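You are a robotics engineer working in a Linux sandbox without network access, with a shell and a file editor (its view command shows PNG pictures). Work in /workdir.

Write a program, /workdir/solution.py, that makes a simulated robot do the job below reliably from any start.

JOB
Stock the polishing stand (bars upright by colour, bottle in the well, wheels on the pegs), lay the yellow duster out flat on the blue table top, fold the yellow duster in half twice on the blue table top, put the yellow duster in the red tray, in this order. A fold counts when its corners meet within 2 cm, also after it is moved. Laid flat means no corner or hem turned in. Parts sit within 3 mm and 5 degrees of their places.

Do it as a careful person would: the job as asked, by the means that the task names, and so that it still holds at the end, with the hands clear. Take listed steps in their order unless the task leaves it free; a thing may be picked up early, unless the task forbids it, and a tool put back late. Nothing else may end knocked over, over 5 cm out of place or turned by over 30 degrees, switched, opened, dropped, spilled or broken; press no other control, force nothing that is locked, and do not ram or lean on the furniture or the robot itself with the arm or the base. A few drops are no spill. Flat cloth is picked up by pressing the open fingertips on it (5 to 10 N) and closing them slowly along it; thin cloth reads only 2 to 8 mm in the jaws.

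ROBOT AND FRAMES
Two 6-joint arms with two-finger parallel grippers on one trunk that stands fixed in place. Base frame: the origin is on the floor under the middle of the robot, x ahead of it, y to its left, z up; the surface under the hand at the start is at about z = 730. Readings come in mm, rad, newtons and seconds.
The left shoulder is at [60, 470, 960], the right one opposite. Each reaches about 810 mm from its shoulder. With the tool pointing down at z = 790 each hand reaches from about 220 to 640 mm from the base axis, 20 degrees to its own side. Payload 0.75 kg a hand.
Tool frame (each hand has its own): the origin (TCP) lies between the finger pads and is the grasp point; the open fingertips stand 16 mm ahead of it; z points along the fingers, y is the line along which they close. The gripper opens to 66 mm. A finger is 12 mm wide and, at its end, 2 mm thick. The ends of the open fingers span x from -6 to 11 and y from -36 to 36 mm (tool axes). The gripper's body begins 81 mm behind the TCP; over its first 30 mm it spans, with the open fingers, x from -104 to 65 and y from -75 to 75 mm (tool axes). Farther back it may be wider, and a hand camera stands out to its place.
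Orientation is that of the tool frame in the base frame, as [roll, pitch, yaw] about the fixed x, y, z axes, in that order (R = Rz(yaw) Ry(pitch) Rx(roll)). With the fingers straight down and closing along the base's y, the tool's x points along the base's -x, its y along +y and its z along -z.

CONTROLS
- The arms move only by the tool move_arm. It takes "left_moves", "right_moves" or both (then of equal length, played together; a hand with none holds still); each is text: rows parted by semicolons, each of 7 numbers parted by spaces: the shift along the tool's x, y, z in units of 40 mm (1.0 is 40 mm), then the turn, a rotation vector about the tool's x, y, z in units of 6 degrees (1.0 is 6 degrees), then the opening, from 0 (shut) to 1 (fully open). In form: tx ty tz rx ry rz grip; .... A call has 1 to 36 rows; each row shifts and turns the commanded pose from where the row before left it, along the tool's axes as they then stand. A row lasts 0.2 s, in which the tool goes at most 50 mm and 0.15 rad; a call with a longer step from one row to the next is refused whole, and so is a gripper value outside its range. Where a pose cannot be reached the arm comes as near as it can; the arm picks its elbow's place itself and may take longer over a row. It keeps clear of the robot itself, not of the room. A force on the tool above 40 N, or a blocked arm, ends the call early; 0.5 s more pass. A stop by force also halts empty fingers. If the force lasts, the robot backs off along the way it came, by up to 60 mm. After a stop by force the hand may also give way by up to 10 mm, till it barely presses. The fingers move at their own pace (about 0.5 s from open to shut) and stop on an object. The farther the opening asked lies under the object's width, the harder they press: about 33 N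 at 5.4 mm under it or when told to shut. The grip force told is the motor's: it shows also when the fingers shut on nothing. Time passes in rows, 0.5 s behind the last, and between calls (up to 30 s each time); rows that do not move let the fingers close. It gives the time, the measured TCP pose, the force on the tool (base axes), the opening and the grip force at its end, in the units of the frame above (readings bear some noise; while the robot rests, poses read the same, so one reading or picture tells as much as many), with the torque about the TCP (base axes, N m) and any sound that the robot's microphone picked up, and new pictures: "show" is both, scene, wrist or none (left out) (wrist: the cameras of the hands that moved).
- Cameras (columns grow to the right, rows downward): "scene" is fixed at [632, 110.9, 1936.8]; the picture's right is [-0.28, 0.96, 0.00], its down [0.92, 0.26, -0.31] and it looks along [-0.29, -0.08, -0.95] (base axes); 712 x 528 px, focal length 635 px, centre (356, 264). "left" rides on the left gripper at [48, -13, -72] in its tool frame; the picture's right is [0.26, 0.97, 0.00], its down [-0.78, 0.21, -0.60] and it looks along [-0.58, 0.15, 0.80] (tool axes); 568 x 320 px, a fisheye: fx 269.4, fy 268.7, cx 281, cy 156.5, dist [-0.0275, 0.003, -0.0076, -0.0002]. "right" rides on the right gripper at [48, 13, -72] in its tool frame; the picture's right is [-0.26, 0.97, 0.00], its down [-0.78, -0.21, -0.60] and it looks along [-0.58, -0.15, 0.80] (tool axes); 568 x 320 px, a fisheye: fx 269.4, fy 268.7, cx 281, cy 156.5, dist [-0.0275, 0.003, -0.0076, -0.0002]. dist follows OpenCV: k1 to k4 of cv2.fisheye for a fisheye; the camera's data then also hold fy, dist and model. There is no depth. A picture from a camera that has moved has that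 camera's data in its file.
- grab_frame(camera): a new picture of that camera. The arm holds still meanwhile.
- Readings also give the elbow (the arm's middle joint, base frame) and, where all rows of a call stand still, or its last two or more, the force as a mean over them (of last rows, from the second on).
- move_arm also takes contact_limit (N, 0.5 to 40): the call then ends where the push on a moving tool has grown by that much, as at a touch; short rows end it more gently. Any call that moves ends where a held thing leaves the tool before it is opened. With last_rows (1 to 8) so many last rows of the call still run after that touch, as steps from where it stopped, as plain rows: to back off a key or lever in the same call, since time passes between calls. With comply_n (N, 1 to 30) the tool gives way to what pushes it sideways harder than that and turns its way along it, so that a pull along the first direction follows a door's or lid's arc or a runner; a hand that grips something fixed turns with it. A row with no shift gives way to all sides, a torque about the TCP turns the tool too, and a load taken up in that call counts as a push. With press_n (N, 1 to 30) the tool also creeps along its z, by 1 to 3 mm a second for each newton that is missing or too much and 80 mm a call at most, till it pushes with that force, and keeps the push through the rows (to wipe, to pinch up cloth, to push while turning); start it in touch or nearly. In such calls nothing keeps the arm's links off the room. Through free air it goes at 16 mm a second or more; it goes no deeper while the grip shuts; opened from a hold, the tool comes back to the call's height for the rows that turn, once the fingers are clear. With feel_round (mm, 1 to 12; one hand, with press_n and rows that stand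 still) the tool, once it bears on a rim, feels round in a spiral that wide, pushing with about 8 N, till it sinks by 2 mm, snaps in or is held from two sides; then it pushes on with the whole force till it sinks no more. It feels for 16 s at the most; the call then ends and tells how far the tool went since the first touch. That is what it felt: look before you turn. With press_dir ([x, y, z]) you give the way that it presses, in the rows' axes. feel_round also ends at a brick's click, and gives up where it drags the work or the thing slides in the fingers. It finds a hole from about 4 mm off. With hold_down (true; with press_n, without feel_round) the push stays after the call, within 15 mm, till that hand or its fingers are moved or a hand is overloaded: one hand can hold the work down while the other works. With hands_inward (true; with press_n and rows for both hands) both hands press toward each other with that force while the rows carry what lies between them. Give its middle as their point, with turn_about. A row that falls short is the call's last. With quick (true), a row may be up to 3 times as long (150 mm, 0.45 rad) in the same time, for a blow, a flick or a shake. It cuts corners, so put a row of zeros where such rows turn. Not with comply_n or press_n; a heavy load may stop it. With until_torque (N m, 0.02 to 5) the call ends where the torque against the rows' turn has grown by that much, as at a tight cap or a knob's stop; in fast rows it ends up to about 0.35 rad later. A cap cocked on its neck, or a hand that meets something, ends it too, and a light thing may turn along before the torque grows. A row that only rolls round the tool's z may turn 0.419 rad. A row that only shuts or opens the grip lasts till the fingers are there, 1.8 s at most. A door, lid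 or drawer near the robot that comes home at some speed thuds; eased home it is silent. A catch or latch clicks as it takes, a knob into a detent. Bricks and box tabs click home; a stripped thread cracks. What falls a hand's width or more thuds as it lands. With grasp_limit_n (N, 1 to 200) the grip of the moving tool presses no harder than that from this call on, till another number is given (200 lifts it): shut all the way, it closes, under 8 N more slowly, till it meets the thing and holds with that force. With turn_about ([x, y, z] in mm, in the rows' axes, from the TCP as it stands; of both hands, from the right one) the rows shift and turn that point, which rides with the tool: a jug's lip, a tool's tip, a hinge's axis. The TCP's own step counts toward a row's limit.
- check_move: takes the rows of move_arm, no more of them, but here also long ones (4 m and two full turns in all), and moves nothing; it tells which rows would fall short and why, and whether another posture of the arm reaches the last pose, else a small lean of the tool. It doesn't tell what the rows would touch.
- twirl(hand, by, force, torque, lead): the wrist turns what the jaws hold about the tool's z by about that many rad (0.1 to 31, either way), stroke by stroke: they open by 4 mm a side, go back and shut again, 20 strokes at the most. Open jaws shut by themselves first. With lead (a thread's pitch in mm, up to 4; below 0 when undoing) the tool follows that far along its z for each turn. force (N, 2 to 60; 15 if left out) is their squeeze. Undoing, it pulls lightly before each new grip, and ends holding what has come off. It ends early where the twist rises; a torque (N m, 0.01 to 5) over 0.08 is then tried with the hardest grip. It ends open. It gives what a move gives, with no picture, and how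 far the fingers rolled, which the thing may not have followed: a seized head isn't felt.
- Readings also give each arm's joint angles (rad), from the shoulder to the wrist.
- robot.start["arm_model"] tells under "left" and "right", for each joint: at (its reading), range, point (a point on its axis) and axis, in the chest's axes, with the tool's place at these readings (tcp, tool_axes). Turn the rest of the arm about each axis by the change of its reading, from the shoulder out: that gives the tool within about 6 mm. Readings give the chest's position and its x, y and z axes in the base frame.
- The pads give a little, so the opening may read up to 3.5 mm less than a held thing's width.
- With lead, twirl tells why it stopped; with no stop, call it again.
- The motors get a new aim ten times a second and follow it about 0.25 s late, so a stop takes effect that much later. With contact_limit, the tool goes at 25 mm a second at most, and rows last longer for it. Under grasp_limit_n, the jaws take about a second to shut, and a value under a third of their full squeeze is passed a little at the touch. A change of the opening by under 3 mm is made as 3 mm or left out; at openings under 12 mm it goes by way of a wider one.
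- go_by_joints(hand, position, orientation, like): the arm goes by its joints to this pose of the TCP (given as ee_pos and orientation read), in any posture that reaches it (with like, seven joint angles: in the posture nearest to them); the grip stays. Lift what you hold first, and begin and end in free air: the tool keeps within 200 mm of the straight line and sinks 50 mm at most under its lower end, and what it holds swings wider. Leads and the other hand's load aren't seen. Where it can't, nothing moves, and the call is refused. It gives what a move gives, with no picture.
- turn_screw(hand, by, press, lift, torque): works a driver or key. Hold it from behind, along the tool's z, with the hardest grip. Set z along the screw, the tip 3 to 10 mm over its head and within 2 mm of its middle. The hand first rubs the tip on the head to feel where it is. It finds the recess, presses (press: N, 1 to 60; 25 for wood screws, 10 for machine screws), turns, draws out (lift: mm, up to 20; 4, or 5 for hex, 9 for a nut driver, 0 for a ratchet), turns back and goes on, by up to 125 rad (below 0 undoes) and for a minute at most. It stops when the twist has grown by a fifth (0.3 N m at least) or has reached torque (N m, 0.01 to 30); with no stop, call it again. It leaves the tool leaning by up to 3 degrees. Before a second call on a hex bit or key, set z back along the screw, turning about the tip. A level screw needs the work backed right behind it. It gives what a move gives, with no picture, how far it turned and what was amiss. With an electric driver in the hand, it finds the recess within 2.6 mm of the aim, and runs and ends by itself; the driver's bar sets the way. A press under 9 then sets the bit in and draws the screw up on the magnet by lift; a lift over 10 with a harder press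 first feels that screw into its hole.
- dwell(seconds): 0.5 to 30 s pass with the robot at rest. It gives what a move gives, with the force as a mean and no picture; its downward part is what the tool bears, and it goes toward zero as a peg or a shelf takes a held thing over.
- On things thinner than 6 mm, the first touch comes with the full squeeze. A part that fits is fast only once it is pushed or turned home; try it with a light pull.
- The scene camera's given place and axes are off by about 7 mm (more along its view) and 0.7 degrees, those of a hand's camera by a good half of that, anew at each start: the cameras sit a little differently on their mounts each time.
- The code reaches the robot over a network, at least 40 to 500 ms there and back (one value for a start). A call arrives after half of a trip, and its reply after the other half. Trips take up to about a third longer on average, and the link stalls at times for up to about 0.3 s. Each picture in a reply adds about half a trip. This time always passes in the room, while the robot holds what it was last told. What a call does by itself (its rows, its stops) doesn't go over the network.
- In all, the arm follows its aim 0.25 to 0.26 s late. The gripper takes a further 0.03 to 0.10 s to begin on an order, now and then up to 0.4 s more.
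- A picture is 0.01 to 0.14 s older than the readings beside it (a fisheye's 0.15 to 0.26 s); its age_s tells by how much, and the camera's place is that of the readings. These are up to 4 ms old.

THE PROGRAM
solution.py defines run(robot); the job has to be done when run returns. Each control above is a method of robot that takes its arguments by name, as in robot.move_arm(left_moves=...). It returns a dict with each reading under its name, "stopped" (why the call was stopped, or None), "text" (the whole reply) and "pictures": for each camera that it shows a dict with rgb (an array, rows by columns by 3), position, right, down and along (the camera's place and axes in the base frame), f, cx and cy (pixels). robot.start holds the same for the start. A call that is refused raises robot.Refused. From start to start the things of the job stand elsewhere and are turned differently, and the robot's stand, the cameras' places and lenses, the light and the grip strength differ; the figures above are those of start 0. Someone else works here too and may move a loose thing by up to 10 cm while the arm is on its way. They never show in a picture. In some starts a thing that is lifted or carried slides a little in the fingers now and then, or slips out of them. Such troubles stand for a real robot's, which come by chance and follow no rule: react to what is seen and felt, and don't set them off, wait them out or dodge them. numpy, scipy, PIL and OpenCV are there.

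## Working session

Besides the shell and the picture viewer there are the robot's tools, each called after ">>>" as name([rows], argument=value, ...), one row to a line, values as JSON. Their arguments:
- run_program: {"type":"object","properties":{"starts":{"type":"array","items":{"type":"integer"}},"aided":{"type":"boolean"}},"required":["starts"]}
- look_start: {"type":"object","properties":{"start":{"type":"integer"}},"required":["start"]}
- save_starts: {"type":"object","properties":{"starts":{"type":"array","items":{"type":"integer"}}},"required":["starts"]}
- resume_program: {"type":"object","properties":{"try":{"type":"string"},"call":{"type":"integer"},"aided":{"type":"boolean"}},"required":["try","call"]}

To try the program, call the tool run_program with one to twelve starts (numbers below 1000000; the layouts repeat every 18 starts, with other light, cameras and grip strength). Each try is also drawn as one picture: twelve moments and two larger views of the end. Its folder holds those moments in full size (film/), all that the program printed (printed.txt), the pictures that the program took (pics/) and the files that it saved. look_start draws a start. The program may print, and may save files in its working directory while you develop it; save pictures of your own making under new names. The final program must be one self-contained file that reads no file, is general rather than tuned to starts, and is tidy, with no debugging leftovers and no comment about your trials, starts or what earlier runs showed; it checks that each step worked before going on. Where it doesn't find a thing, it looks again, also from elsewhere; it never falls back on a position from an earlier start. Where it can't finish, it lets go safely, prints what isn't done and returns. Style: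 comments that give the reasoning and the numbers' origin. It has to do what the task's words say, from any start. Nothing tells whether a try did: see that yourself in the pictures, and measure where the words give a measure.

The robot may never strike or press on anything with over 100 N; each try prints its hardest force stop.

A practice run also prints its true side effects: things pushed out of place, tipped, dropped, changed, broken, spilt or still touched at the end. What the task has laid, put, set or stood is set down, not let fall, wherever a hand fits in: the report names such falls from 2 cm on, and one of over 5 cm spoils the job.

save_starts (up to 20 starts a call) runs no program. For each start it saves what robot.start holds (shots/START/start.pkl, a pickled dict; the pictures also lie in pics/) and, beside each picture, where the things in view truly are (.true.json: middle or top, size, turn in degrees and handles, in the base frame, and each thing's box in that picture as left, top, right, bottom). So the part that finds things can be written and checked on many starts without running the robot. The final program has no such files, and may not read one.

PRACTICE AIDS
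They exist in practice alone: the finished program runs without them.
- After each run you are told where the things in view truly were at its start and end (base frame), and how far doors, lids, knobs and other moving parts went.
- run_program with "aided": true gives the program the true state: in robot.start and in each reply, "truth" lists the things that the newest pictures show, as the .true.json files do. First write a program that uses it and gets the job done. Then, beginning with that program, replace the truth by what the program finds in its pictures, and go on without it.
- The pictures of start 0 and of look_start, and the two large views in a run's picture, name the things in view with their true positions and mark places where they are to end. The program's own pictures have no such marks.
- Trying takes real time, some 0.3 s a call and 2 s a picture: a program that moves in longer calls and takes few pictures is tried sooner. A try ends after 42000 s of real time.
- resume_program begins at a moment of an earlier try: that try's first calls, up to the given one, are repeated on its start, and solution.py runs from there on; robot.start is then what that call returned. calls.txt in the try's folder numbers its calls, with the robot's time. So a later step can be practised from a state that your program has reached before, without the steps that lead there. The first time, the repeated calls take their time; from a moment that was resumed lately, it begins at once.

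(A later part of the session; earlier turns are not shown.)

```bash
cd /workdir/dev && cat t127.py | head -30; for r in 168 169 170; do python3 t127.py $r 2>&1 | cut -c1-210; done | head -90
```

```text
"""F1: top minus bottom, along the way to the hems, at the right and left end"""
import re,glob,numpy as np,pickle,sys
def C(d,l):
    v=pickle.load(open(d+'/v%03d.pkl'%int(l[1:].split()[0]),'rb')); return np.array([t for t in v['truth'] if t['name']=='yellow duster'][0]['own_corners'])-(0,0,730)
rows=[]; f=lambda a:','.join('%3d'%round(x) for x in a); G=lambda b:round(np.linalg.norm(b[:,None]-b,axis=2).max())
for d in sorted(glob.glob("/workdir/runs/%s_*"%sys.argv[1])) if __name__=="__main__" else []:
    try: L=open(d+'/out.txt').read().split('\n')
    except: continue
    I=[i for i,l in enumerate(L) if l.endswith('] FLAT')]
    for n,(i,j) in enumerate(zip(I,I[1:]+[len(L)])):
        a=C(d,L[i]); loc=a[:,:2]-a[:,:2].mean(0); side=-1 if any('side -1' in x for x in L[i:j]) else 1
        o=[np.argmax(loc@(s[0]*side,s[1])) for s in ((-1,-1),(1,-1),(1,1),(-1,1))]
        S=[[x for x in L[i:j] if re.search(p,x)] for p in ('= (fold_first|_ordered)','= fold_second','= into_tray','pinched both')]
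        if not S[0]: continue
        M=np.array([side,1,1]); b=C(d,S[0][-1])[o]*M
        t='%s #%d s%+d ty%d z %s w %s| R %s L %s'%(d.split('/')[-1][:3]+'_'+d.split('start')[1],n,side,o[3]%2,f(a[o,2]),S[3][0].split('both')[1] if S[3] else '',f(b[1]-b[0]),f(b[2]-b[3]))
        if S[1]:
            b=C(d,S[1][-1])[o]*M
            if G(b)<100: t+=' | %d/%d  '%(G(b),G(b[:,:2]))+'  '.join(f(x) for x in b[1:]-b[0])
        if S[2]: b=C(d,S[2][-1]); t+=' | %d/%d'%(G(b),G(b[:,:2]))
        rows.append((side,n>0,t))
for r in sorted(rows): print(r[2])
169_200 #0 s-1 ty1 z   4, 17,  1,  1 w  2.70 2.40| R -34, -5, 16 L   8, -6,-10
169_202 #0 s-1 ty0 z  11,  1, 12,  5 w  4.40 3.70| R -29,-17, -2 L   7, -6,-11
169_203 #0 s-1 ty0 z   1,  2, 10,  3 w  2.40 2.20| R  14, -6, -1 L  -1,-15, 21 | 19/19    7, -3,  0    0,-19,  4    0,-16,  8
169_207 #0 s-1 ty0 z  12,  1, 19,  3 w  4.10 2.80| R -27,-16,  0 L  -2,-23, 16 | 32/32  -28,-16,  0  -25,-17,  0   -2,-23, 18
169_208 #0 s-1 ty0 z   9,  6, 12, 10 w  4.50 3.50| R   1,-42,  7 L   0,-23, 23
169_209 #0 s-1 ty1 z   3,  1,  1,  2 w  5.80 4.00| R -16, -1, -3 L   4, -8, -1 | 23/22  -16, -8,  0   -1,-22,  7   -5,-20, 11
169_211 #0 s-1 ty1 z   1,  1,  1,  1 w  3.40 2.90| R -28,-16,-10 L  17,  4, -3
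169_202 #1 s-1 ty0 z   6, 11,  2,  4 w  2.40 4.10| R -29,-12,  4 L   3,-13,-12
169_202 #2 s-1 ty1 z   2,  1,  1,  1 w  4.80 2.70| R -21, -5, -8 L   9,  2,  0 | 88/87  -22, -8, -7   -4, -8,  4  -79, 37, 11
169_203 #1 s-1 ty0 z   1,  1, 23,  1 w  2.40 4.20| R -26,-17,-10 L  -5,-38, 15
169_203 #2 s-1 ty0 z   1,  1, 15,  2 w  2.40 2.20| R -21,-21, -8 L   0,-32,  0
169_203 #3 s-1 ty0 z   1,  1,  8,  1 w  2.60 3.70| R -23,-17, -6 L -10,-16,-17
169_205 #1 s-1 ty1 z   1,  1,  4,  5 w  3.10 2.80| R  13,-10, -8 L   3, 34,  4 | 53/52   15, -8, -5   -6,-31, 14   -6, 21,  4
169_208 #1 s-1 ty1 z   4,  1,  1,  1 w  2.80 3.10| R  12, 13,  2 L   8, 12, -2 | 47/25   13, 13,  2    8,-10, 43   11, 15, 18
169_210 #1 s-1 ty1 z   2,  3,  7,  1 w  4.50 7.70| R  -6,  9, -2 L  -4, 26,  6
169_211 #1 s-1 ty1 z   1,  1,  1,  1 w  3.10 2.30| R -27, -7, -9 L  19,  3,  5
169_211 #2 s-1 ty1 z   1,  1,  2,  1 w  3.40 2.10| R -31,-11,-11 L  18,  4,  5
169_201 #0 s+1 ty1 z   3,  9,  1,  4 w  4.30 2.20| R   2, -1,  8 L   4,  1,  1 | 16/9    2,  0,  8   -2, -2, 13   -6,  3, 14
169_204 #0 s+1 ty1 z   1,  2, 11,  2 w  3.90 3.20| R   8,  5,  2 L   9, -6,  4 | 12/9    6,  3,  0    5, -4,  4   -1, -2,  8
169_205 #0 s+1 ty1 z   4, 13,  1,  6 w  3.80 3.50| R  -5,  2, 10 L   2, -4,  3 | 22/19    0,  2,  2   -5,-16, 14    4,-10,  8
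169_206 #0 s+1 ty1 z   3,  4,  1,  1 w  3.60 3.10| R   6, -4,  4 L  16, 10, 14 | 20/20    5, -3,  2   -1,-20,  0   -7, -7,  5
169_210 #0 s+1 ty0 z   1, 23,  5,  1 w  2.20 3.80| R  -3,  9, 13 L   2,-17, 22 | 21/13    3, -4,  2    1,-11, 11   -2,-13, 17
169_205 #2 s+1 ty0 z   1,  8, 13,  6 w  2.40 4.20| R -10, -7,  5 L  -2,-19, -1 | 17/15  -11, -9,  3    1,-15,  0    1,-15,  7 | 14/13
169_206 #1 s+1 ty0 z  16,  1,  1,  1 w  2.40 2.60| R -12,-14, -5 L   5,-15,  7 | 26/26  -14,-15, -4   -8,-15,  5  -14,-22,  4
169_206 #2 s+1 ty1 z   1,  2, 10,  4 w  2.40 3.10| R   5, -3,  2 L   5,  2, 20
169_206 #3 s+1 ty1 z   7,  4,  1,  8 w  4.10 4.10| R   4,  4,  5 L  32,  2,  4 | 35/27    3,  2,  1   -7,-16, 11  -21,-10, 24
169_207 #1 s+1 ty0 z   1,  5,  9,  1 w  2.90 2.90| R   7, -9,  4 L  -3,-12, -8
170_213 #0 s-1 ty1 z   2,  1,  1,  2 w  3.70 3.40| R   7, 13,  0 L -12,  2, -5 | 26/26    6, 12,  0   -3,-12,  2    7,  6,  8
170_214 #0 s-1 ty0 z  11,  8,  1,  3 w  3.00 3.00| R   1, -6,  3 L  -1, -3,  6
170_216 #0 s-1 ty0 z  17,  1,  5,  4 w  4.50 5.50| R   4, -5,  0 L   7,-10,  0 | 22/19    4, -5,  0    2, 14, 10   -2,  2, 15 | 19/17
170_217 #0 s-1 ty0 z   7,  1, 16,  1 w  6.60 2.40| R  13, -6, -5 L  -2, -2, 24
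170_218 #0 s-1 ty0 z  19,  4, 15,  4 w  3.30 3.30| R  31,-35,  1 L  -9,-15, 26
170_213 #1 s-1 ty1 z  12,  1,  1,  1 w  4.70 4.80| R  10,  5, -5 L   7,  2, -2 | 24/22   10,  4, -5    8,  2, 11    5, 21, 10
170_213 #2 s-1 ty1 z   1,  1,  1,  1 w  5.00 3.50| R  34, 17, -7 L   0, 16, -1
170_217 #7 s-1 ty1 z   1,  1,  1, 11 w  4.60 4.60| R   8,  6, -3 L   5, 11, 11 | 27/20    8,  5, -3   -2,  5, 11   -2, 20, 17
170_218 #1 s-1 ty0 z   1,  1,  1,  1 w  4.50 3.60| R  10, -8, -8 L  -4, -5,  6 | 38/33   12,-10, -4  -14, 10, 16  -10,  9, 19
170_212 #0 s+1 ty0 z   1,  5,  1,  7 w  2.20 3.00| R   9, -3,  6 L   2, -4,  0
170_215 #0 s+1 ty0 z   1,  7, 10,  1 w  2.60 2.00| R   3, -8,  5 L   5,-13, 10
170_220 #0 s+1 ty0 z  27,  1,  1,  5 w  4.70 2.30| R  42,-47,  0 L   7, -5,  4
170_223 #0 s+1 ty0 z   1,  5, 21,  9 w  2.20 2.90| R   6, -6,  6 L   0,-24, 24
170_226 #0 s+1 ty0 z   4,  1,  9,  1 w  2.90 2.90| R  10, -2,  0 L   2, -2,  7
170_228 #0 s+1 ty1 z   8,  8,  1, 18 w  4.20 3.80| R   6,  4, 12 L   6,  3,  3 | 22/13    6,  2,  7   13, -2, 10    5,  7, 20 | 25/20
170_214 #1 s+1 ty1 z   7, 11,  2,  5 w  3.00 3.00| R   4,  6, 12 L  10,  3, 11
170_214 #2 s+1 ty1 z   6,  1,  7,  4 w  3.00 3.30| R   3,  7, -1 L   3,  1,  6
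170_214 #3 s+1 ty1 z   3,  1,  1,  1 w  4.40 4.80| R   1,  0,  2 L   6,  2,  0
170_220 #1 s+1 ty0 z   1,  8, 23,  1 w  2.70 3.90| R   4, -2,  8 L  -9,-31, 20
170_223 #1 s+1 ty1 z  10, 16, 15, 15 w  3.80 3.80| R -15, -1, 21 L   2, 18, 19
170_226 #1 s+1 ty0 z   7,  9, 10,  1 w  2.20 2.20| R  14, 12,  0 L -15, 14, -7
```

```bash
cd /workdir/dev && cat > t149.py <<'EOF'
from off import *
ims=[]
for n in (352,364,378,395,412):
    v=load('/workdir/runs/171_start212/v%03d.pkl'%n); u=v.project(at((430,200),0)).astype(int)*2
    ims.append(img(v,2)[u[1]-200:u[1]+200,u[0]-250:u[0]+250])
v=load('/workdir/runs/171_start212/v366.pkl'); ims.append(img(v,2)[0:400,300:800])
show(ims,3,0.9)
EOF
python3 t149.py
```

```text
(no output)
```

View /workdir/v/a.png

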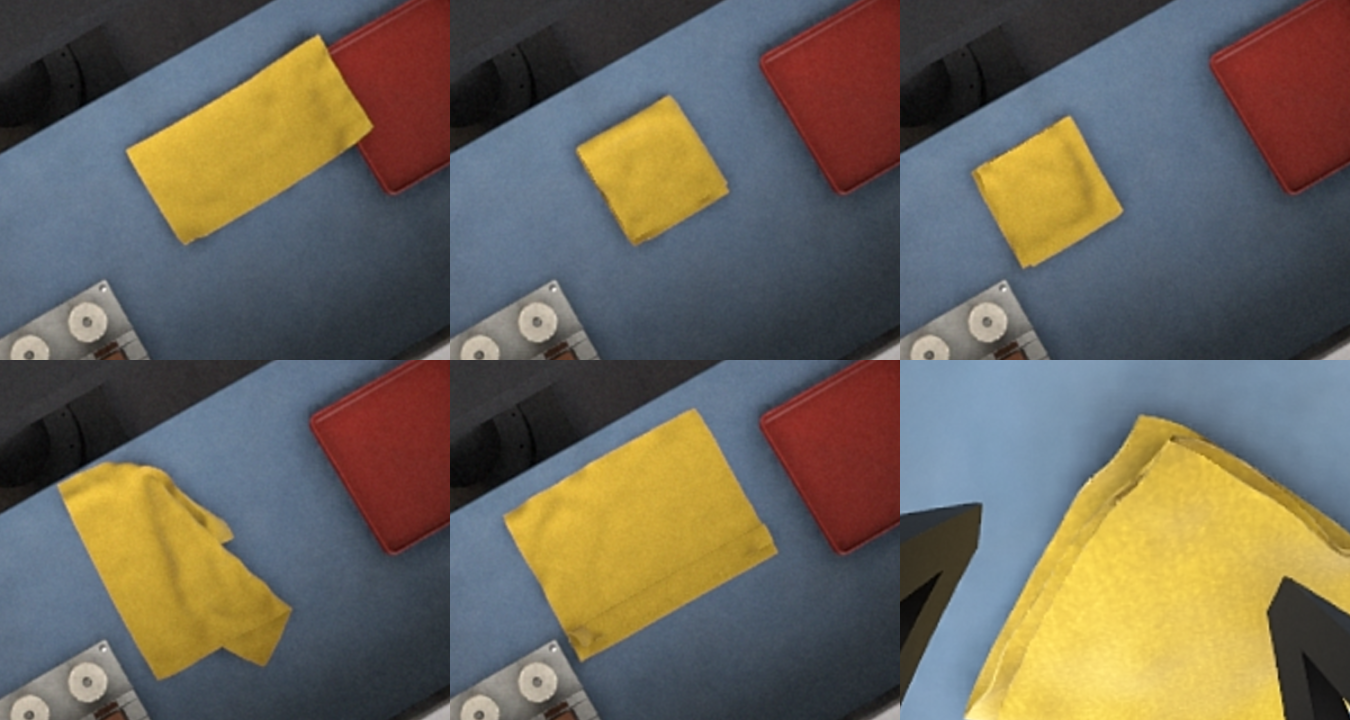

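```bash
cd /workdir && python3 - <<'EOF'
p='src/70_duster.py'; s=open(p).read()
s=s.replace('''        """The duster's outline in a hand's picture of a corner, seen by `slant` degrees from outside."""
        target, sight = at(corner - 15 * out, height), np.r_[np.sin(slant * DEG) * out, np.cos(slant * DEG)]
''','''        """The duster's outline in a hand's picture of a corner. `slant` tells how far outside and to the left of it
        the camera stands for each mm of its height."""
        target, sight = at(corner - 15 * out, height), unit(np.r_[slant[0] * out + slant[1] * left_of(out), 1])
''')
s=s.replace('''note("PACKET" if slant > 0 else "CORNER VIEW", [cloth.view.number], np.round(corner, 1).tolist(), np.round(out, 3).tolist(), [float(height)])''','''note("SIDEVIEW" if slant[1] or slant[0] > 1 else "PACKET" if slant[0] > 0 else "CORNER VIEW", [cloth.view.number], np.round(corner, 1).tolist(), np.round(out, 3).tolist(), [float(height)], list(slant))''')
s=s.replace("self.close_look(corner, out, LAYER, -40)","self.close_look(corner, out, LAYER, (-0.84, 0))")
open(p,'w').write(s)
p='src/80_fold.py'; s=open(p).read()
s=s.replace("self.close_look(corner, out, height, 20)","self.close_look(corner, out, height, (0.36, 0))")
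open(p,'w').write(s)
EOF
./b.sh main_f; sed -n 1,50p dev/debug.py; sed -n 1,25p dev/t125.py; grep -n '"time"\|self.time' src/*.py
```

```text
import pickle, time, traceback
np.set_printoptions(suppress=True, precision=1, linewidth=220)
_OUT = open('out.txt', 'w')
_STATE = {'n': 0, 't': 0, 'log': [], 'w0': time.time()}
def note(*words):
    print('[%d %.0fs %.0fw]' % (_STATE['n'], _STATE['t'], time.time() - _STATE['w0']), *[('%.2f' % w if isinstance(w, float) else w) for w in words], file=_OUT, flush=True)
class Spy:
    def __init__(s, robot): s.r = robot; s.start = robot.start; s.Refused = robot.Refused; s.truth = robot.start.get('truth')
    def __getattr__(s, name):
        def call(**k):
            r = getattr(s.r, name)(**k); _STATE['n'] += 1; _STATE['t'] = r.get('time', _STATE['t'])
            if r.get('truth'): s.truth = r['truth']
            s.last = r
            if r.get('stopped'): note('STOP', r['stopped'][:70])
            ex = [l for l in r['text'].split('\n') if not l.startswith(('time', 'left_', 'right_', 'chest', 'left joints', 'right joints', 'taken', 'stopped', 'stops so far'))]
            if ex: note('TEXT', ' / '.join(ex)[:200])
            return r
        return call
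_look = World.look
def _spy_look(self, arm=None):
    v = _look(self, arm)
    d = dict(rgb=v.rgb.astype(np.uint8), lens=v.lens.__dict__, p=v.pose.p, R=v.pose.R, clear=np.packbits(v.clear), ref=v.reference, name=arm.name if arm else 'scene',
             truth=getattr(self.robot, 'truth', None), hands={a.name: (a.pose.p, a.pose.R, a.width) for a in self.arms}, given={k: self.given[k] + self.errors[k] for k in ('stand', 'table') if k in self.given})
    pickle.dump(d, open('v%03d.pkl' % _STATE['n'], 'wb'))
    v.number = _STATE['n']
    return v
World.look = _spy_look
def save_world(w, f='world.pkl'):
    pickle.dump(dict(errors=w.errors, given={k: (v.p, v.R) if isinstance(v, Pose) else v for k, v in w.given.items()}, refs=w.references), open(f, 'wb'))
class _P(pickle.Pickler):
    def persistent_id(s, o):
        if isinstance(o, Pose): return ('Pose', o.p, o.R)
        if isinstance(o, Part): return ('Part', o.colour, o.pose.p, o.pose.R)
        if isinstance(o, Arm): return ('Arm', o.name)
        if isinstance(o, (View, Matches, Spy)): return ('none',)
        return None
def checkpoint(w, tag=''):
    note('CHECKPOINT', tag)
    d = {k: v for k, v in w.__dict__.items() if k not in ('robot', 'sightings', 'left', 'right', 'arms')}
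    _P(open('ck%03d.pkl' % _STATE['n'], 'wb')).dump(dict(w=d, arms={a.name: a.__dict__ for a in w.arms}, n=_STATE['n'], truth=w.robot.truth))
def restore(cls, robot, path):
    w = cls.__new__(cls); w.robot = Spy(robot); w.left = Arm.__new__(Arm); w.right = Arm.__new__(Arm); w.arms = (w.left, w.right); w.sightings = []
    class U(pickle.Unpickler):
        def persistent_load(s, i): return Pose(i[1], i[2]) if i[0] == 'Pose' else getattr(w, i[1]) if i[0] == 'Arm' else Part(i[1], Pose(i[2], i[3])) if i[0] == 'Part' else None
    d = U(open(path, 'rb')).load(); w.__dict__.update(d['w'])
    for k, v in d['arms'].items(): getattr(w, k).__dict__.update(v)
    for a in w.arms: a.senses = np.where([1, 0, 0, 1, 0, 1], -np.sign(a.shoulder[1]), 1); a.strayed = False
    _STATE['n'] = d['n']
    if not w.robot.truth: w.robot.truth = d['truth']
    return w
from t123 import *
lib.peek=lambda *a:None; import time; lib.time=time; lib.pickle=pickle; lib.true=lambda *a:[]
lib.note=lambda *a:None; Cloth.corner_gap=lambda *a:0; Cloth.flare=lambda *a:0
for T in TS:
  print('T',T); d=np.array([T[0]-493,T[1]-230,0.])
  def W():
        w=world(T)
        def send(rows,o):
            for a in rows: a.width=a.opening=2.5
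        w.send=send; play=w.play; w.worst=[]
        def p2(paths,openings=None,**o):
            cols=w.obstacles()
            for a,path in paths.items():
                ws=np.resize(np.atleast_1d((openings or {}).get(a,a.opening)),len(path)); c=min(cols.clearance(p(hand_points(x))) for p,x in zip(path,ws)); r=min(a.room(p) for p in path)
                if c<12 or r<.03: w.worst.append('%d:%s%d/%.2f'%(len(w.log),a.name[0],c,r))
            return play(paths,openings,**o)
        w.play=p2
        for a in w.arms: a.find_aim=lambda:0
        return w
  def view(n,s,h):
        v=load('/workdir/runs/162_start89/v%d.pkl'%n); v.number=n; v.pose=v.pose.moved(s); return cloth_in(v,h)
  b0=restore('/workdir/runs/162_start89/ck360.pkl').bed
  for fl in (0,20):
    w=W(); c=view(360,np.r_[w.bed-b0-(6,4),0],2); w.look=lambda *a:c.view; w.corner_flares(c); w.flares=np.array([[fl,fl],[0,0]]); w.fold_first(c); print('  F1',w.open_side,' '.join(w.worst))
  s=np.array([max(317,T[0]-143)-350,d[1],0])
```

```bash
cd /workdir/dev && cat t123.py | head -30; sed -n 25,45p t125.py; grep -n "def call\|def read\|def take\|reply" ../src/10_arm.py | head -20
```

```text
from dry import *
def world(T):
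    d=np.array([T[0]-493,T[1]-230,0.]); w=restore('/workdir/runs/162_start89/ck360.pkl'); w.given['table']=w.given['table']+d; w.given['stand']=w.given['stand']+d; w.tray=w.tray.moved(d)
    for p in w.seated: p.__init__(p.colour,p.pose.moved(d))
    return w
def gazing(w,arm,eye,target,rightward):
    sight=unit(target-eye); right=unit(rightward-rightward@sight*sight)
    return Pose(eye,np.c_[right,np.cross(sight,right),sight]@rot((-21*DEG,0,0)))*w.mount(arm).inv()
TS=((493,230),(493,180),(493,80),(442,30),(442,130),(393,30),(393,80))
if __name__=='__main__':
  for T in TS:
    w=world(T); cols=w.obstacles(); print(T,'bed',w.bed)
    for side in (-1,1):
        t=at(w.bed+(side*126,0),0); o=[]
        for arm in w.arms:
          for r in (1,-1):
            ok=[]
            for d in (-60,0,40,80,120,160,200):
                p=gazing(w,arm,t+(-side*d,0,220),t,np.array([0,r,0.])); ps=[p.moved((0,y,0)) for y in (-90,90)]
                if min(map(arm.room,ps))>.03 and min(cols.clearance(q(hand_points(66))) for q in ps)>15: ok.append(d)
            o.append('%s%+d %s'%(arm.name[0],r,ok))
        print('   side',side,o)
    w.rolls=dict(left=0,right=0); y=w.rim_before((400,0))[1]+26-146
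    print('   fwd',[x for x in range(430,520,10) if w.within_reach(at((x,y),22),266)],[x for x in range(230,300,10) if w.within_reach(at((x,y),152),266)])
  s=np.array([max(317,T[0]-143)-350,d[1],0])
  for side in (1,-1):
    for n,sh in ((380,0),(397,0),(397,1)):
      w=W(); w.open_side=side; c=view(n,s,7.5)
      if sh: c=view(n,s+np.r_[w.tray.p[:2]-c.middle,0],11.5)
      o=[]; w.look=lambda a:(o.append((a.name[0],round((a.pose*w.mount(a)).p[2]-730),round(np.arccos(-a.pose.R[2,2])/DEG))),c.view)[1]; w.corners_meet(c,17); print('  PV',side,n,o,' '.join(w.worst),end='')
    print()
    for n in (380,397):
        w=W(); w.open_side=side; st=[view(n,s,5)]; w.duster=lambda:st[-1]; sl=w.slide; lb=w.lay_back
        def mv(c,a,g): v=c.view; P=Pose(np.r_[g,0],rot_z(a))*Pose(np.r_[-c.middle,0],np.eye(3)); v.pose=P*v.pose; st.append(cloth_in(v,5))
        w.slide=lambda *a:(sl(*a),mv(*a)); w.lay_back=lambda *a:(lb(*a),mv(view(380,s,5),np.pi/2,w.bed+(10,0))); print('  UN',side,n,w.unfold(),' '.join(w.worst),end='')
    print()
30:    def read(self, reply):
31:        turn = Rotation.from_euler("xyz", reply[self.name + "_orientation"]).as_matrix()
32:        self.read_pose = Pose(reply[self.name + "_ee_pos"], turn)
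34:        self.strayed = np.abs(np.delete(reply[self.name + "_joint angles"], 2) * self.senses - self.read_q).max() > 0.4
35:        self.width = reply[self.name + "_width"]
36:        self.force = np.array(reply[self.name + "_contact_force"])
187:            reply = self.robot.move_arm(**texts, **options)
191:            arm.read(reply)
194:            if reply["stopped"]:
195:                words = reply["stopped"].replace(":", " ").replace(",", " ").split()
199:            if "measured" in (reply["stopped"] or "") or norm(rotvec(arm.aim_R @ arm.read_pose.R.T)) > 5 * DEG:
201:        return reply["stopped"]
```

```bash
cd /workdir/dev && cat > t150.py <<'EOF'
from t123 import *
import time; lib.time=time; lib.pickle=pickle; lib.true=lambda *a:[]; lib.note=lambda *a:None
for T in TS[::2]+TS[3:4]:
  d=np.array([T[0]-493,T[1]-230,0.]); s=np.array([max(317,T[0]-143)-350,d[1],0])
  def view(n,s,h):
        v=load('/workdir/runs/162_start89/v%d.pkl'%n); v.number=n; v.pose=v.pose.moved(s); return cloth_in(v,h)
  for sh in (0,1):
    w=world(T); c=view(397,s,7.5)
    if sh: c=view(397,s+np.r_[w.tray.p[:2]-c.middle,0],11.5)
    ahead=c.frame()[1]; out=unit(ahead-left_of(ahead)); corner=max(c.rectangle(),key=lambda k:k@out); o=[]
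    for slant in ((0.36,0),(0.3,1),(0.3,-1),(0.3,1.6),(0.3,-1.6),(1.6,0),(1.2,1.2)):
      w.park=lambda a:None; st={}
      def fly(a,p,**k): st.update(a=a,p=p); raise Failed
      w.fly=fly
      with suppress(Failed): w.close_look(corner,out,5,slant)
      o.append('%s%d/%d'%(st['a'].name[0],norm((st['p']*w.mount(st['a'])).p-at(corner-15*out,5))+.5,np.arccos(-st['p'].R[2,2])/DEG) if st else '-')
    print(T,sh,o)
EOF
time python3 t150.py
```

```text
(493, 230) 0 ['l150/6', 'l150/30', 'l150/30', '-', 'l150/42', '-', '-']
(493, 230) 1 ['l150/4', '-', 'l150/30', '-', 'l150/42', '-', '-']
(493, 80) 0 ['r150/12', '-', 'r150/30', '-', 'r150/43', '-', '-']
(493, 80) 1 ['l150/4', 'l150/30', 'l150/30', '-', 'l150/42', '-', '-']
(442, 130) 0 ['l150/10', '-', 'r150/30', '-', 'r190/44', '-', '-']
(442, 130) 1 ['l150/4', '-', 'l150/30', '-', 'l150/42', '-', '-']
(393, 80) 0 ['r150/8', '-', 'r150/30', '-', 'r230/43', '-', '-']
(393, 80) 1 ['l150/4', 'l150/30', 'l150/30', '-', 'l150/42', '-', '-']
(442, 30) 0 ['r150/4', '-', 'r150/30', '-', 'r150/43', '-', '-']
(442, 30) 1 ['l150/4', 'l150/30', 'l150/30', '-', 'l150/42', '-', '-']
real	0m5.581s
user	0m5.449s
sys	0m0.163s
```

```bash
cd /workdir && sed -n 128,237p src/10_arm.py; grep -n "def report" -A22 dev/exp.py
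```

```text
    return [start.toward(goal, part) for part in eased(rows_needed([start, goal], speed))]


def through(poses, speed=30.0):
    return [pose for a, b in zip(poses, poses[1:]) for pose in line(a, b, speed)]


class Mover:
    """Plays paths of true tool poses on the robot."""

    def __init__(self, robot):
        self.robot = robot
        self.left, self.right = Arm("left", robot.start), Arm("right", robot.start)
        self.arms = (self.left, self.right)

    def other(self, arm):
        return self.left if arm is self.right else self.right

    def play(self, paths, openings=None, pressing=False, **options):
        """Run {arm: poses}. `openings` gives an arm one width, or one for each pose.

        With `pressing` the path ends against something. Returns why the robot stopped, or None.
        """
        count = max(len(path) for path in paths.values())
        tracks = {}
        for arm, path in paths.items():
            widths = list(np.atleast_1d((openings or {}).get(arm, arm.opening)))
            widths += widths[-1:] * (count - len(widths))
            tracks[arm] = (*arm.aims(list(path) + [path[-1]] * (count - len(path))), widths)
        rows = {arm: [] for arm in paths}
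        for i in range(count):
            pieces = max(max(norm(aims[i + 1].p - aims[i].p) / ROW_MM,
                             norm(rotvec(aims[i + 1].R @ aims[i].R.T)) / ROW_RAD)
                         for aims, _, _ in tracks.values())
            pieces = int(pieces / (3 if options.get("quick") else 1)) + 1
            for arm, (aims, sides, widths) in tracks.items():
                step = ((aims[i + 1].p - aims[i].p) / pieces, rotvec(aims[i + 1].R @ aims[i].R.T) / pieces)
                rows[arm] += [(*step, widths[i], sides[i + 1])] * pieces
        stopped = None
        for first in range(0, len(next(iter(rows.values()))), 36):
            stopped = self.send({arm: rows[arm][first:first + 36] for arm in paths}, options)
            if stopped:
                break
        for arm, path in paths.items():
            short = path[-1].p[2] - arm.pose.p[2]
            arm.slack = min(0.0, short) * UP if pressing and not stopped else np.zeros(3)
        return stopped

    def send(self, rows, options):
        texts, turns = {}, {}
        for arm, steps in rows.items():
            R, lines, turns[arm] = arm.aim_R, [], []
            for shift, turn, width, _ in steps:
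                numbers = [*(R.T @ shift / 40), *(R.T @ turn / (6 * DEG)), np.clip(width / FULL_OPEN, 0, 1)]
                lines.append(" ".join("%.5f" % number for number in numbers))
                R = rot(turn) @ R
                turns[arm].append(R)
            texts[arm.name + "_moves"] = ";".join(lines)
        try:
            reply = self.robot.move_arm(**texts, **options)
        except self.robot.Refused as reason:
            raise Failed("a move was refused: %s" % reason)
        for arm in self.arms:
            arm.read(reply)
        for arm, steps in rows.items():
            done = -1
            if reply["stopped"]:
                words = reply["stopped"].replace(":", " ").replace(",", " ").split()
                numbers = [int(b) for a, b in zip(words, words[1:]) if a == "row" and b.isdigit()]
                done = min(numbers[0], len(steps)) - 1 if numbers else -1
            arm.aim_R, arm.opening, arm.side = turns[arm][done], steps[done][2], steps[done][3]
            if "measured" in (reply["stopped"] or "") or norm(rotvec(arm.aim_R @ arm.read_pose.R.T)) > 5 * DEG:
                arm.aim_R = arm.read_pose.R     # the robot has taken its aim back to where it stands
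        return reply["stopped"]

    def regain_posture(self, arm, goal):
        """Bring an arm whose elbow or wrist has flipped over to a goal in free air, in the posture that all plans assume."""
        q = arm.solve(goal)
        try:
            arm.read(self.robot.go_by_joints(hand=arm.name, position=goal.p.tolist(), like=np.insert(q * arm.senses, 2, 0).tolist(),
                                             orientation=Rotation.from_matrix(goal.R).as_euler("xyz").tolist()))
        except self.robot.Refused:
            return
        arm.aim_R, arm.slack = goal.R, np.zeros(3)

    def go(self, arm, *goals, speed=30.0, opening=None, **options):
        """Straight lines through the goals."""
        openings = None if opening is None else {arm: opening}
        return self.play({arm: through([arm.pose, *goals], speed)}, openings, **options)

    def hold_still(self, openings, rows=1, **options):
        """Rows without motion, in which the fingers go to {arm: width, or one width for each row}."""
        steps = {arm: [(np.zeros(3), np.zeros(3), width, arm.side) for width in np.resize(widths, rows)]
                 for arm, widths in openings.items()}
        return self.send(steps, options)

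    def press(self, arm, force, way):
        """Creep straight down, by about `way` mm, till the hand pushes with `force`."""
        rows = min(36, int(max(0.0, way) / 3.2) + 4)        # through the air it creeps 16 mm a second
        self.play({arm: [arm.pose.raised(-1.5)] * rows}, pressing=True,
                  press_n=force, press_dir=list(arm.aim_R.T @ -UP))

    def settle(self, goals, within=1.2, tries=3):
        """Correct what friction has left between the hands and their goals."""
        for _ in range(tries):
            off = {arm: [goal] for arm, goal in goals.items()
                   if norm((arm.pose.p - goal.p) * [1, 1, 0.5]) > within}
            if not off:
                return
            self.play(off)
```

```bash
cd /workdir && cp -r src /tmp/src_171 && python3 - <<'EOF'
p='src/70_duster.py'; s=open(p).read()
s=s.replace('''    moves_left = 120                    # it takes about ten to spread it once, but luck varies widely
''','''    moves_left = MOVES
''')
s=s.replace('''TOE = 15 * DEG ''','''MOVES = 180                             # it takes about ten to spread the duster once, but luck varies widely
TOE = 15 * DEG ''')
open(p,'w').write(s)
p='src/80_fold.py'; s=open(p).read()
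s=s.replace("    misfolds = 0\n","")
s=s.replace('''Every try creases the duster more, so each one is judged less strictly."""''','''That is judged less strictly as the moves for another try run out."""''')
s=s.replace("most + self.misfolds / 2","most + 10 * (1 - self.moves_left / MOVES) ** 2")
s=s.replace("                self.misfolds += 1\n","                self.moves_left -= 5\n")
s=s.replace("self.is_strip, 17)","self.is_strip, 20)").replace("self.is_stowed, 18)","self.is_stowed, 19)")
open(p,'w').write(s)
EOF
cat > dev/main_g.py <<'EOF'
_gap = Folder.close_gap
def _gap2(self, cloth, end, height):
    gap = _gap(self, cloth, end, height)
    ahead = cloth.frame()[1]; out = unit(ahead + end * left_of(ahead))
    corner = max(cloth.rectangle(), key=lambda corner: corner @ out)
    for slant in ([(0.2, 1.6)] if end > 0 else [(0.2, -1.8)] if cloth.folded(SIDE) else [(0.2, -1.0), (0.2, -1.8), (-0.9, 0.01)]):
        with suppress(Failed):
            self.close_look(corner, out, height, slant)
    return gap
Folder.close_gap = _gap2
_meet = Folder.corners_meet
def _meet2(self, cloth, most):
    ok = _meet(self, cloth, most); note('VERDICT', ok)
    if self.is_packet(cloth) and not self.is_stowed(cloth):
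        return time.time() - _STATE['w0'] > 42 * 60
    return ok
Folder.corners_meet = _meet2
EOF
cat dev/main_f.py >> dev/main_g.py; ./b.sh main_g; python3 -m pyflakes solution.py 2>/dev/null | head; grep -n "misfolds" solution.py; python3 -c "compile(open('solution.py').read(),'s','exec')"
```

```text
(no output)
```

>>> run_program(starts=[229,230,231,232,233,234,235,236,237,238,239,241], aided=true)

```text
start 229: the program ran to its end; ended at 2086 s after 718 calls; force stops 0; side effects: none; picture: runs/172_start229/film.png
truly, at the start (base frame, mm): compound bar middle [331.0, -151.0, 766.0], turned -89.0 degrees; compound bar middle [346.0, -207.0, 766.0], turned 66.0 degrees; compound bar middle [370.0, -64.0, 766.0], turned -139.0 degrees; felt wheel middle [334.0, 11.0, 739.0], turned -6.0 degrees; felt wheel middle [254.0, -54.0, 739.0], turned 64.0 degrees; felt wheel middle [299.0, -312.0, 739.0], turned -128.0 degrees; polish bottle middle [408.0, -325.0, 770.0], turned 42.0 degrees; yellow duster middle [419.0, 159.0, 748.0], its own corners [[432.0, 134.0, 731.0], [394.0, 35.0, 732.0], [372.0, 189.0, 760.0], [495.0, 254.0, 731.0]], 32% lying open; blue table top top [442.0, 130.0, 730.0], turned 90.0 degrees; red tray top [400.0, 425.0, 734.0], turned 90.0 degrees
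truly, at the end (base frame, mm): compound bar middle [512.0, -92.0, 774.0], turned -90.0 degrees; compound bar middle [512.0, -152.0, 774.0], turned 91.0 degrees; compound bar middle [513.0, -213.0, 774.0], turned -90.0 degrees; felt wheel middle [451.0, -179.0, 747.0], turned -56.0 degrees; felt wheel middle [451.0, -95.0, 747.0], turned -93.0 degrees; felt wheel middle [450.0, -264.0, 747.0], turned -151.0 degrees; polish bottle middle [511.0, -279.0, 778.0], turned 87.0 degrees; yellow duster middle [444.0, 162.0, 737.0], its own corners [[312.0, 191.0, 743.0], [553.0, 292.0, 754.0], [331.0, 217.0, 733.0], [455.0, -30.0, 752.0]], 48% lying open; blue table top top [442.0, 130.0, 730.0], turned 90.0 degrees; red tray top [400.0, 425.0, 734.0], turned 90.0 degrees; brown spares box left lid wing middle [282.0, -635.0, 731.0], turned to 0.0 degrees (shut 90.0, open 0.0); brown spares box lid middle [378.0, -638.0, 731.0], turned to 0.0 degrees (shut 90.0, open 0.0); brown spares box left back ear middle [272.0, -745.0, 731.0], turned to 0.0 degrees (shut 90.0, open 0.0); brown spares box lid flap middle [378.0, -536.0, 731.0], turned to 0.0 degrees (shut 90.0, open 0.0); brown spares box back wall middle [378.0, -745.0, 731.0], turned to -0.0 degrees (shut 90.0, open 0.0); white tray middle [142.0, 732.0, 740.0], turned 0.0 degrees
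truly, parts that move: brown spares box left lid wing turns from 90 (shut) to 0 (open) degrees: 0 at the start, 0 to 0 on the way, 0 at the end; brown spares box lid turns from 90 (shut) to 0 (open) degrees: 0 at the start, 0 to 0 on the way, 0 at the end; brown spares box left back ear turns from 90 (shut) to 0 (open) degrees: 0 at the start, 0 to 0 on the way, 0 at the end; brown spares box lid flap turns from 90 (shut) to 0 (open) degrees: 0 at the start, 0 to 0 on the way, 0 at the end; brown spares box back wall turns from 90 (shut) to 0 (open) degrees: -0 at the start, -0 to -0 on the way, -0 at the end; brown spares box right lid wing turns from 90 (shut) to 0 (open) degrees: 0 at the start, 0 to 0 on the way, 0 at the end; brown spares box right back ear turns from 90 (shut) to 0 (open) degrees: 0 at the start, 0 to 0 on the way, 0 at the end; brown spares box left side turns from 90 (shut) to 0 (open) degrees: 0 at the start, 0 to 0 on the way, 0 at the end
The duster came out untidy, and is spread anew.

start 230: the program ran to its end; ended at 1977 s after 743 calls; force stops 1, the hardest at 46 N; side effects: none; picture: runs/172_start230/film.png
truly, at the start (base frame, mm): compound bar middle [445.0, 32.0, 766.0], turned 137.0 degrees; compound bar middle [444.0, -128.0, 766.0], turned -6.0 degrees; compound bar middle [417.0, -54.0, 766.0], turned -107.0 degrees; felt wheel middle [330.0, 157.0, 739.0], turned -156.0 degrees; felt wheel middle [351.0, -107.0, 739.0], turned -137.0 degrees; felt wheel middle [327.0, -242.0, 739.0], turned 165.0 degrees; polish bottle middle [398.0, -195.0, 770.0], turned 3.0 degrees; yellow duster middle [512.0, 187.0, 750.0], its own corners [[528.0, 154.0, 734.0], [502.0, 55.0, 733.0], [471.0, 214.0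, 771.0], [568.0, 287.0, 731.0]], 30% lying open; blue table top top [493.0, 180.0, 730.0], turned 90.0 degrees; red tray top [450.0, 475.0, 734.0], turned 90.0 degrees; red tray middle [450.0, 475.0, 742.0], turned -90.0 degrees
truly, at the end (base frame, mm): compound bar middle [562.0, -42.0, 774.0], turned 91.0 degrees; compound bar middle [562.0, -102.0, 774.0], turned -90.0 degrees; compound bar middle [563.0, -162.0, 774.0], turned -90.0 degrees; felt wheel middle [500.0, -130.0, 747.0], turned 155.0 degrees; felt wheel middle [500.0, -214.0, 747.0], turned -177.0 degrees; felt wheel middle [500.0, -46.0, 747.0], turned 147.0 degrees; polish bottle middle [561.0, -230.0, 778.0], turned 15.0 degrees; yellow duster middle [448.0, 212.0, 736.0], its own corners [[614.0, 317.0, 747.0], [443.0, 189.0, 731.0], [283.0, 107.0, 731.0], [485.0, 129.0, 732.0]], 47% lying open; blue table top top [493.0, 180.0, 730.0], turned 90.0 degrees; red tray top [450.0, 475.0, 734.0], turned 90.0 degrees; brown spares box left back ear middle [322.0, -695.0, 731.0], turned to 0.0 degrees (shut 90.0, open 0.0); brown spares box left lid wing middle [332.0, -585.0, 731.0], turned to 0.0 degrees (shut 90.0, open 0.0); brown spares box lid middle [428.0, -588.0, 731.0], turned to 0.0 degrees (shut 90.0, open 0.0); brown spares box back wall middle [428.0, -695.0, 731.0], turned to -0.0 degrees (shut 90.0, open 0.0); white tray middle [192.0, 782.0, 740.0], turned 0.0 degrees; brown spares box left side middle [321.0, -807.0, 731.0], turned to 0.0 degrees (shut 90.0, open 0.0)
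truly, parts that move: brown spares box left back ear turns from 90 (shut) to 0 (open) degrees: 0 at the start, 0 to 0 on the way, 0 at the end; brown spares box left lid wing turns from 90 (shut) to 0 (open) degrees: 0 at the start, 0 to 0 on the way, 0 at the end; brown spares box lid turns from 90 (shut) to 0 (open) degrees: 0 at the start, 0 to 0 on the way, 0 at the end; brown spares box back wall turns from 90 (shut) to 0 (open) degrees: -0 at the start, -0 to -0 on the way, -0 at the end; brown spares box left side turns from 90 (shut) to 0 (open) degrees: 0 at the start, 0 to 0 on the way, 0 at the end; brown spares box lid flap turns from 90 (shut) to 0 (open) degrees: 0 at the start, 0 to 0 on the way, 0 at the end; brown spares box right lid wing turns from 90 (shut) to 0 (open) degrees: 0 at the start, 0 to 0 on the way, 0 at the end
The duster came out untidy, and is spread anew.

start 231: the program ran to its end; ended at 1682 s after 665 calls; force stops 0; side effects: none; picture: runs/172_start231/film.png
truly, at the start (base frame, mm): compound bar middle [278.0, -211.0, 766.0], turned -1.0 degrees; compound bar middle [360.0, -339.0, 766.0], turned -139.0 degrees; compound bar middle [455.0, -104.0, 766.0], turned 71.0 degrees; felt wheel middle [338.0, -164.0, 739.0], turned -2.0 degrees; felt wheel middle [256.0, -295.0, 739.0], turned 87.0 degrees; felt wheel middle [259.0, -405.0, 739.0], turned 161.0 degrees; polish bottle middle [374.0, -437.0, 770.0], turned 135.0 degrees; yellow duster middle [432.0, 44.0, 746.0], its own corners [[447.0, 15.0, 731.0], [398.0, -89.0, 746.0], [387.0, 67.0, 766.0], [510.0, 132.0, 731.0]], 31% lying open; blue table top top [442.0, 30.0, 730.0], turned 90.0 degrees; red tray top [400.0, 325.0, 734.0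], turned 90.0 degrees; red tray middle [400.0, 325.0, 742.0], turned -90.0 degrees
truly, at the end (base frame, mm): compound bar middle [512.0, -192.0, 774.0], turned -91.0 degrees; compound bar middle [513.0, -253.0, 774.0], turned -90.0 degrees; compound bar middle [513.0, -311.0, 774.0], turned 90.0 degrees; felt wheel middle [449.0, -280.0, 747.0], turned -38.0 degrees; felt wheel middle [449.0, -364.0, 747.0], turned -118.0 degrees; felt wheel middle [450.0, -196.0, 747.0], turned 146.0 degrees; polish bottle middle [510.0, -380.0, 778.0], turned 175.0 degrees; yellow duster middle [393.0, 336.0, 738.0], its own corners [[464.0, 267.0, 743.0], [460.0, 269.0, 739.0], [462.0, 268.0, 746.0], [461.0, 263.0, 744.0]], 27% lying open; blue table top top [442.0, 30.0, 730.0], turned 90.0 degrees; red tray top [400.0, 325.0, 734.0], turned 90.0 degrees; brown spares box left lid wing middle [282.0, -735.0, 731.0], turned to 0.0 degrees (shut 90.0, open 0.0); brown spares box lid flap middle [378.0, -637.0, 731.0], turned to 0.0 degrees (shut 90.0, open 0.0); white tray middle [142.0, 632.0, 740.0], turned 0.0 degrees; brown spares box lid middle [378.0, -738.0, 731.0], turned to 0.0 degrees (shut 90.0, open 0.0); folded blue shorts middle [180.0, 844.0, 754.0], turned 1.0 degrees; brown spares box left back ear middle [272.0, -845.0, 731.0], turned to 0.0 degrees (shut 90.0, open 0.0)
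truly, parts that move: brown spares box left lid wing turns from 90 (shut) to 0 (open) degrees: 0 at the start, 0 to 0 on the way, 0 at the end; brown spares box lid flap turns from 90 (shut) to 0 (open) degrees: 0 at the start, 0 to 0 on the way, 0 at the end; brown spares box lid turns from 90 (shut) to 0 (open) degrees: 0 at the start, 0 to 0 on the way, 0 at the end; brown spares box left back ear turns from 90 (shut) to 0 (open) degrees: 0 at the start, 0 to 0 on the way, 0 at the end; brown spares box right lid wing turns from 90 (shut) to 0 (open) degrees: 0 at the start, 0 to 0 on the way, 0 at the end; brown spares box back wall turns from 90 (shut) to 0 (open) degrees: -0 at the start, -0 to -0 on the way, -0 at the end; brown spares box left side turns from 90 (shut) to 0 (open) degrees: 0 at the start, 0 to 0 on the way, 0 at the end; brown spares box right back ear turns from 90 (shut) to 0 (open) degrees: 0 at the start, 0 to 0 on the way, 0 at the end
The duster came out untidy, and is spread anew.
The duster came out untidy, and is spread anew.

start 232: the program ran to its end; ended at 2095 s after 747 calls; force stops 0; side effects: none; picture: runs/172_start232/film.png
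truly, at the start (base frame, mm): compound bar middle [360.0, -129.0, 766.0], turned 3.0 degrees; compound bar middle [372.0, -204.0, 766.0], turned -154.0 degrees; compound bar middle [310.0, -19.0, 766.0], turned -135.0 degrees; felt wheel middle [278.0, -126.0, 739.0], turned 48.0 degrees; felt wheel middle [266.0, -218.0, 739.0], turned 81.0 degrees; felt wheel middle [254.0, -313.0, 739.0], turned 100.0 degrees; polish bottle middle [352.0, -348.0, 770.0], turned 39.0 degrees; yellow duster middle [416.0, 105.0, 744.0], its own corners [[435.0, 77.0, 731.0], [417.0, -27.0, 731.0], [353.0, 119.0, 752.0], [447.0, 214.0, 732.0]], 32% lying open; blue table top top [442.0, 80.0, 730.0], turned 90.0 degrees; red tray top [400.0, 375.0, 734.0], turned 90.0 degrees; red tray middle [400.0, 375.0, 742.0], turned -90.0 degrees
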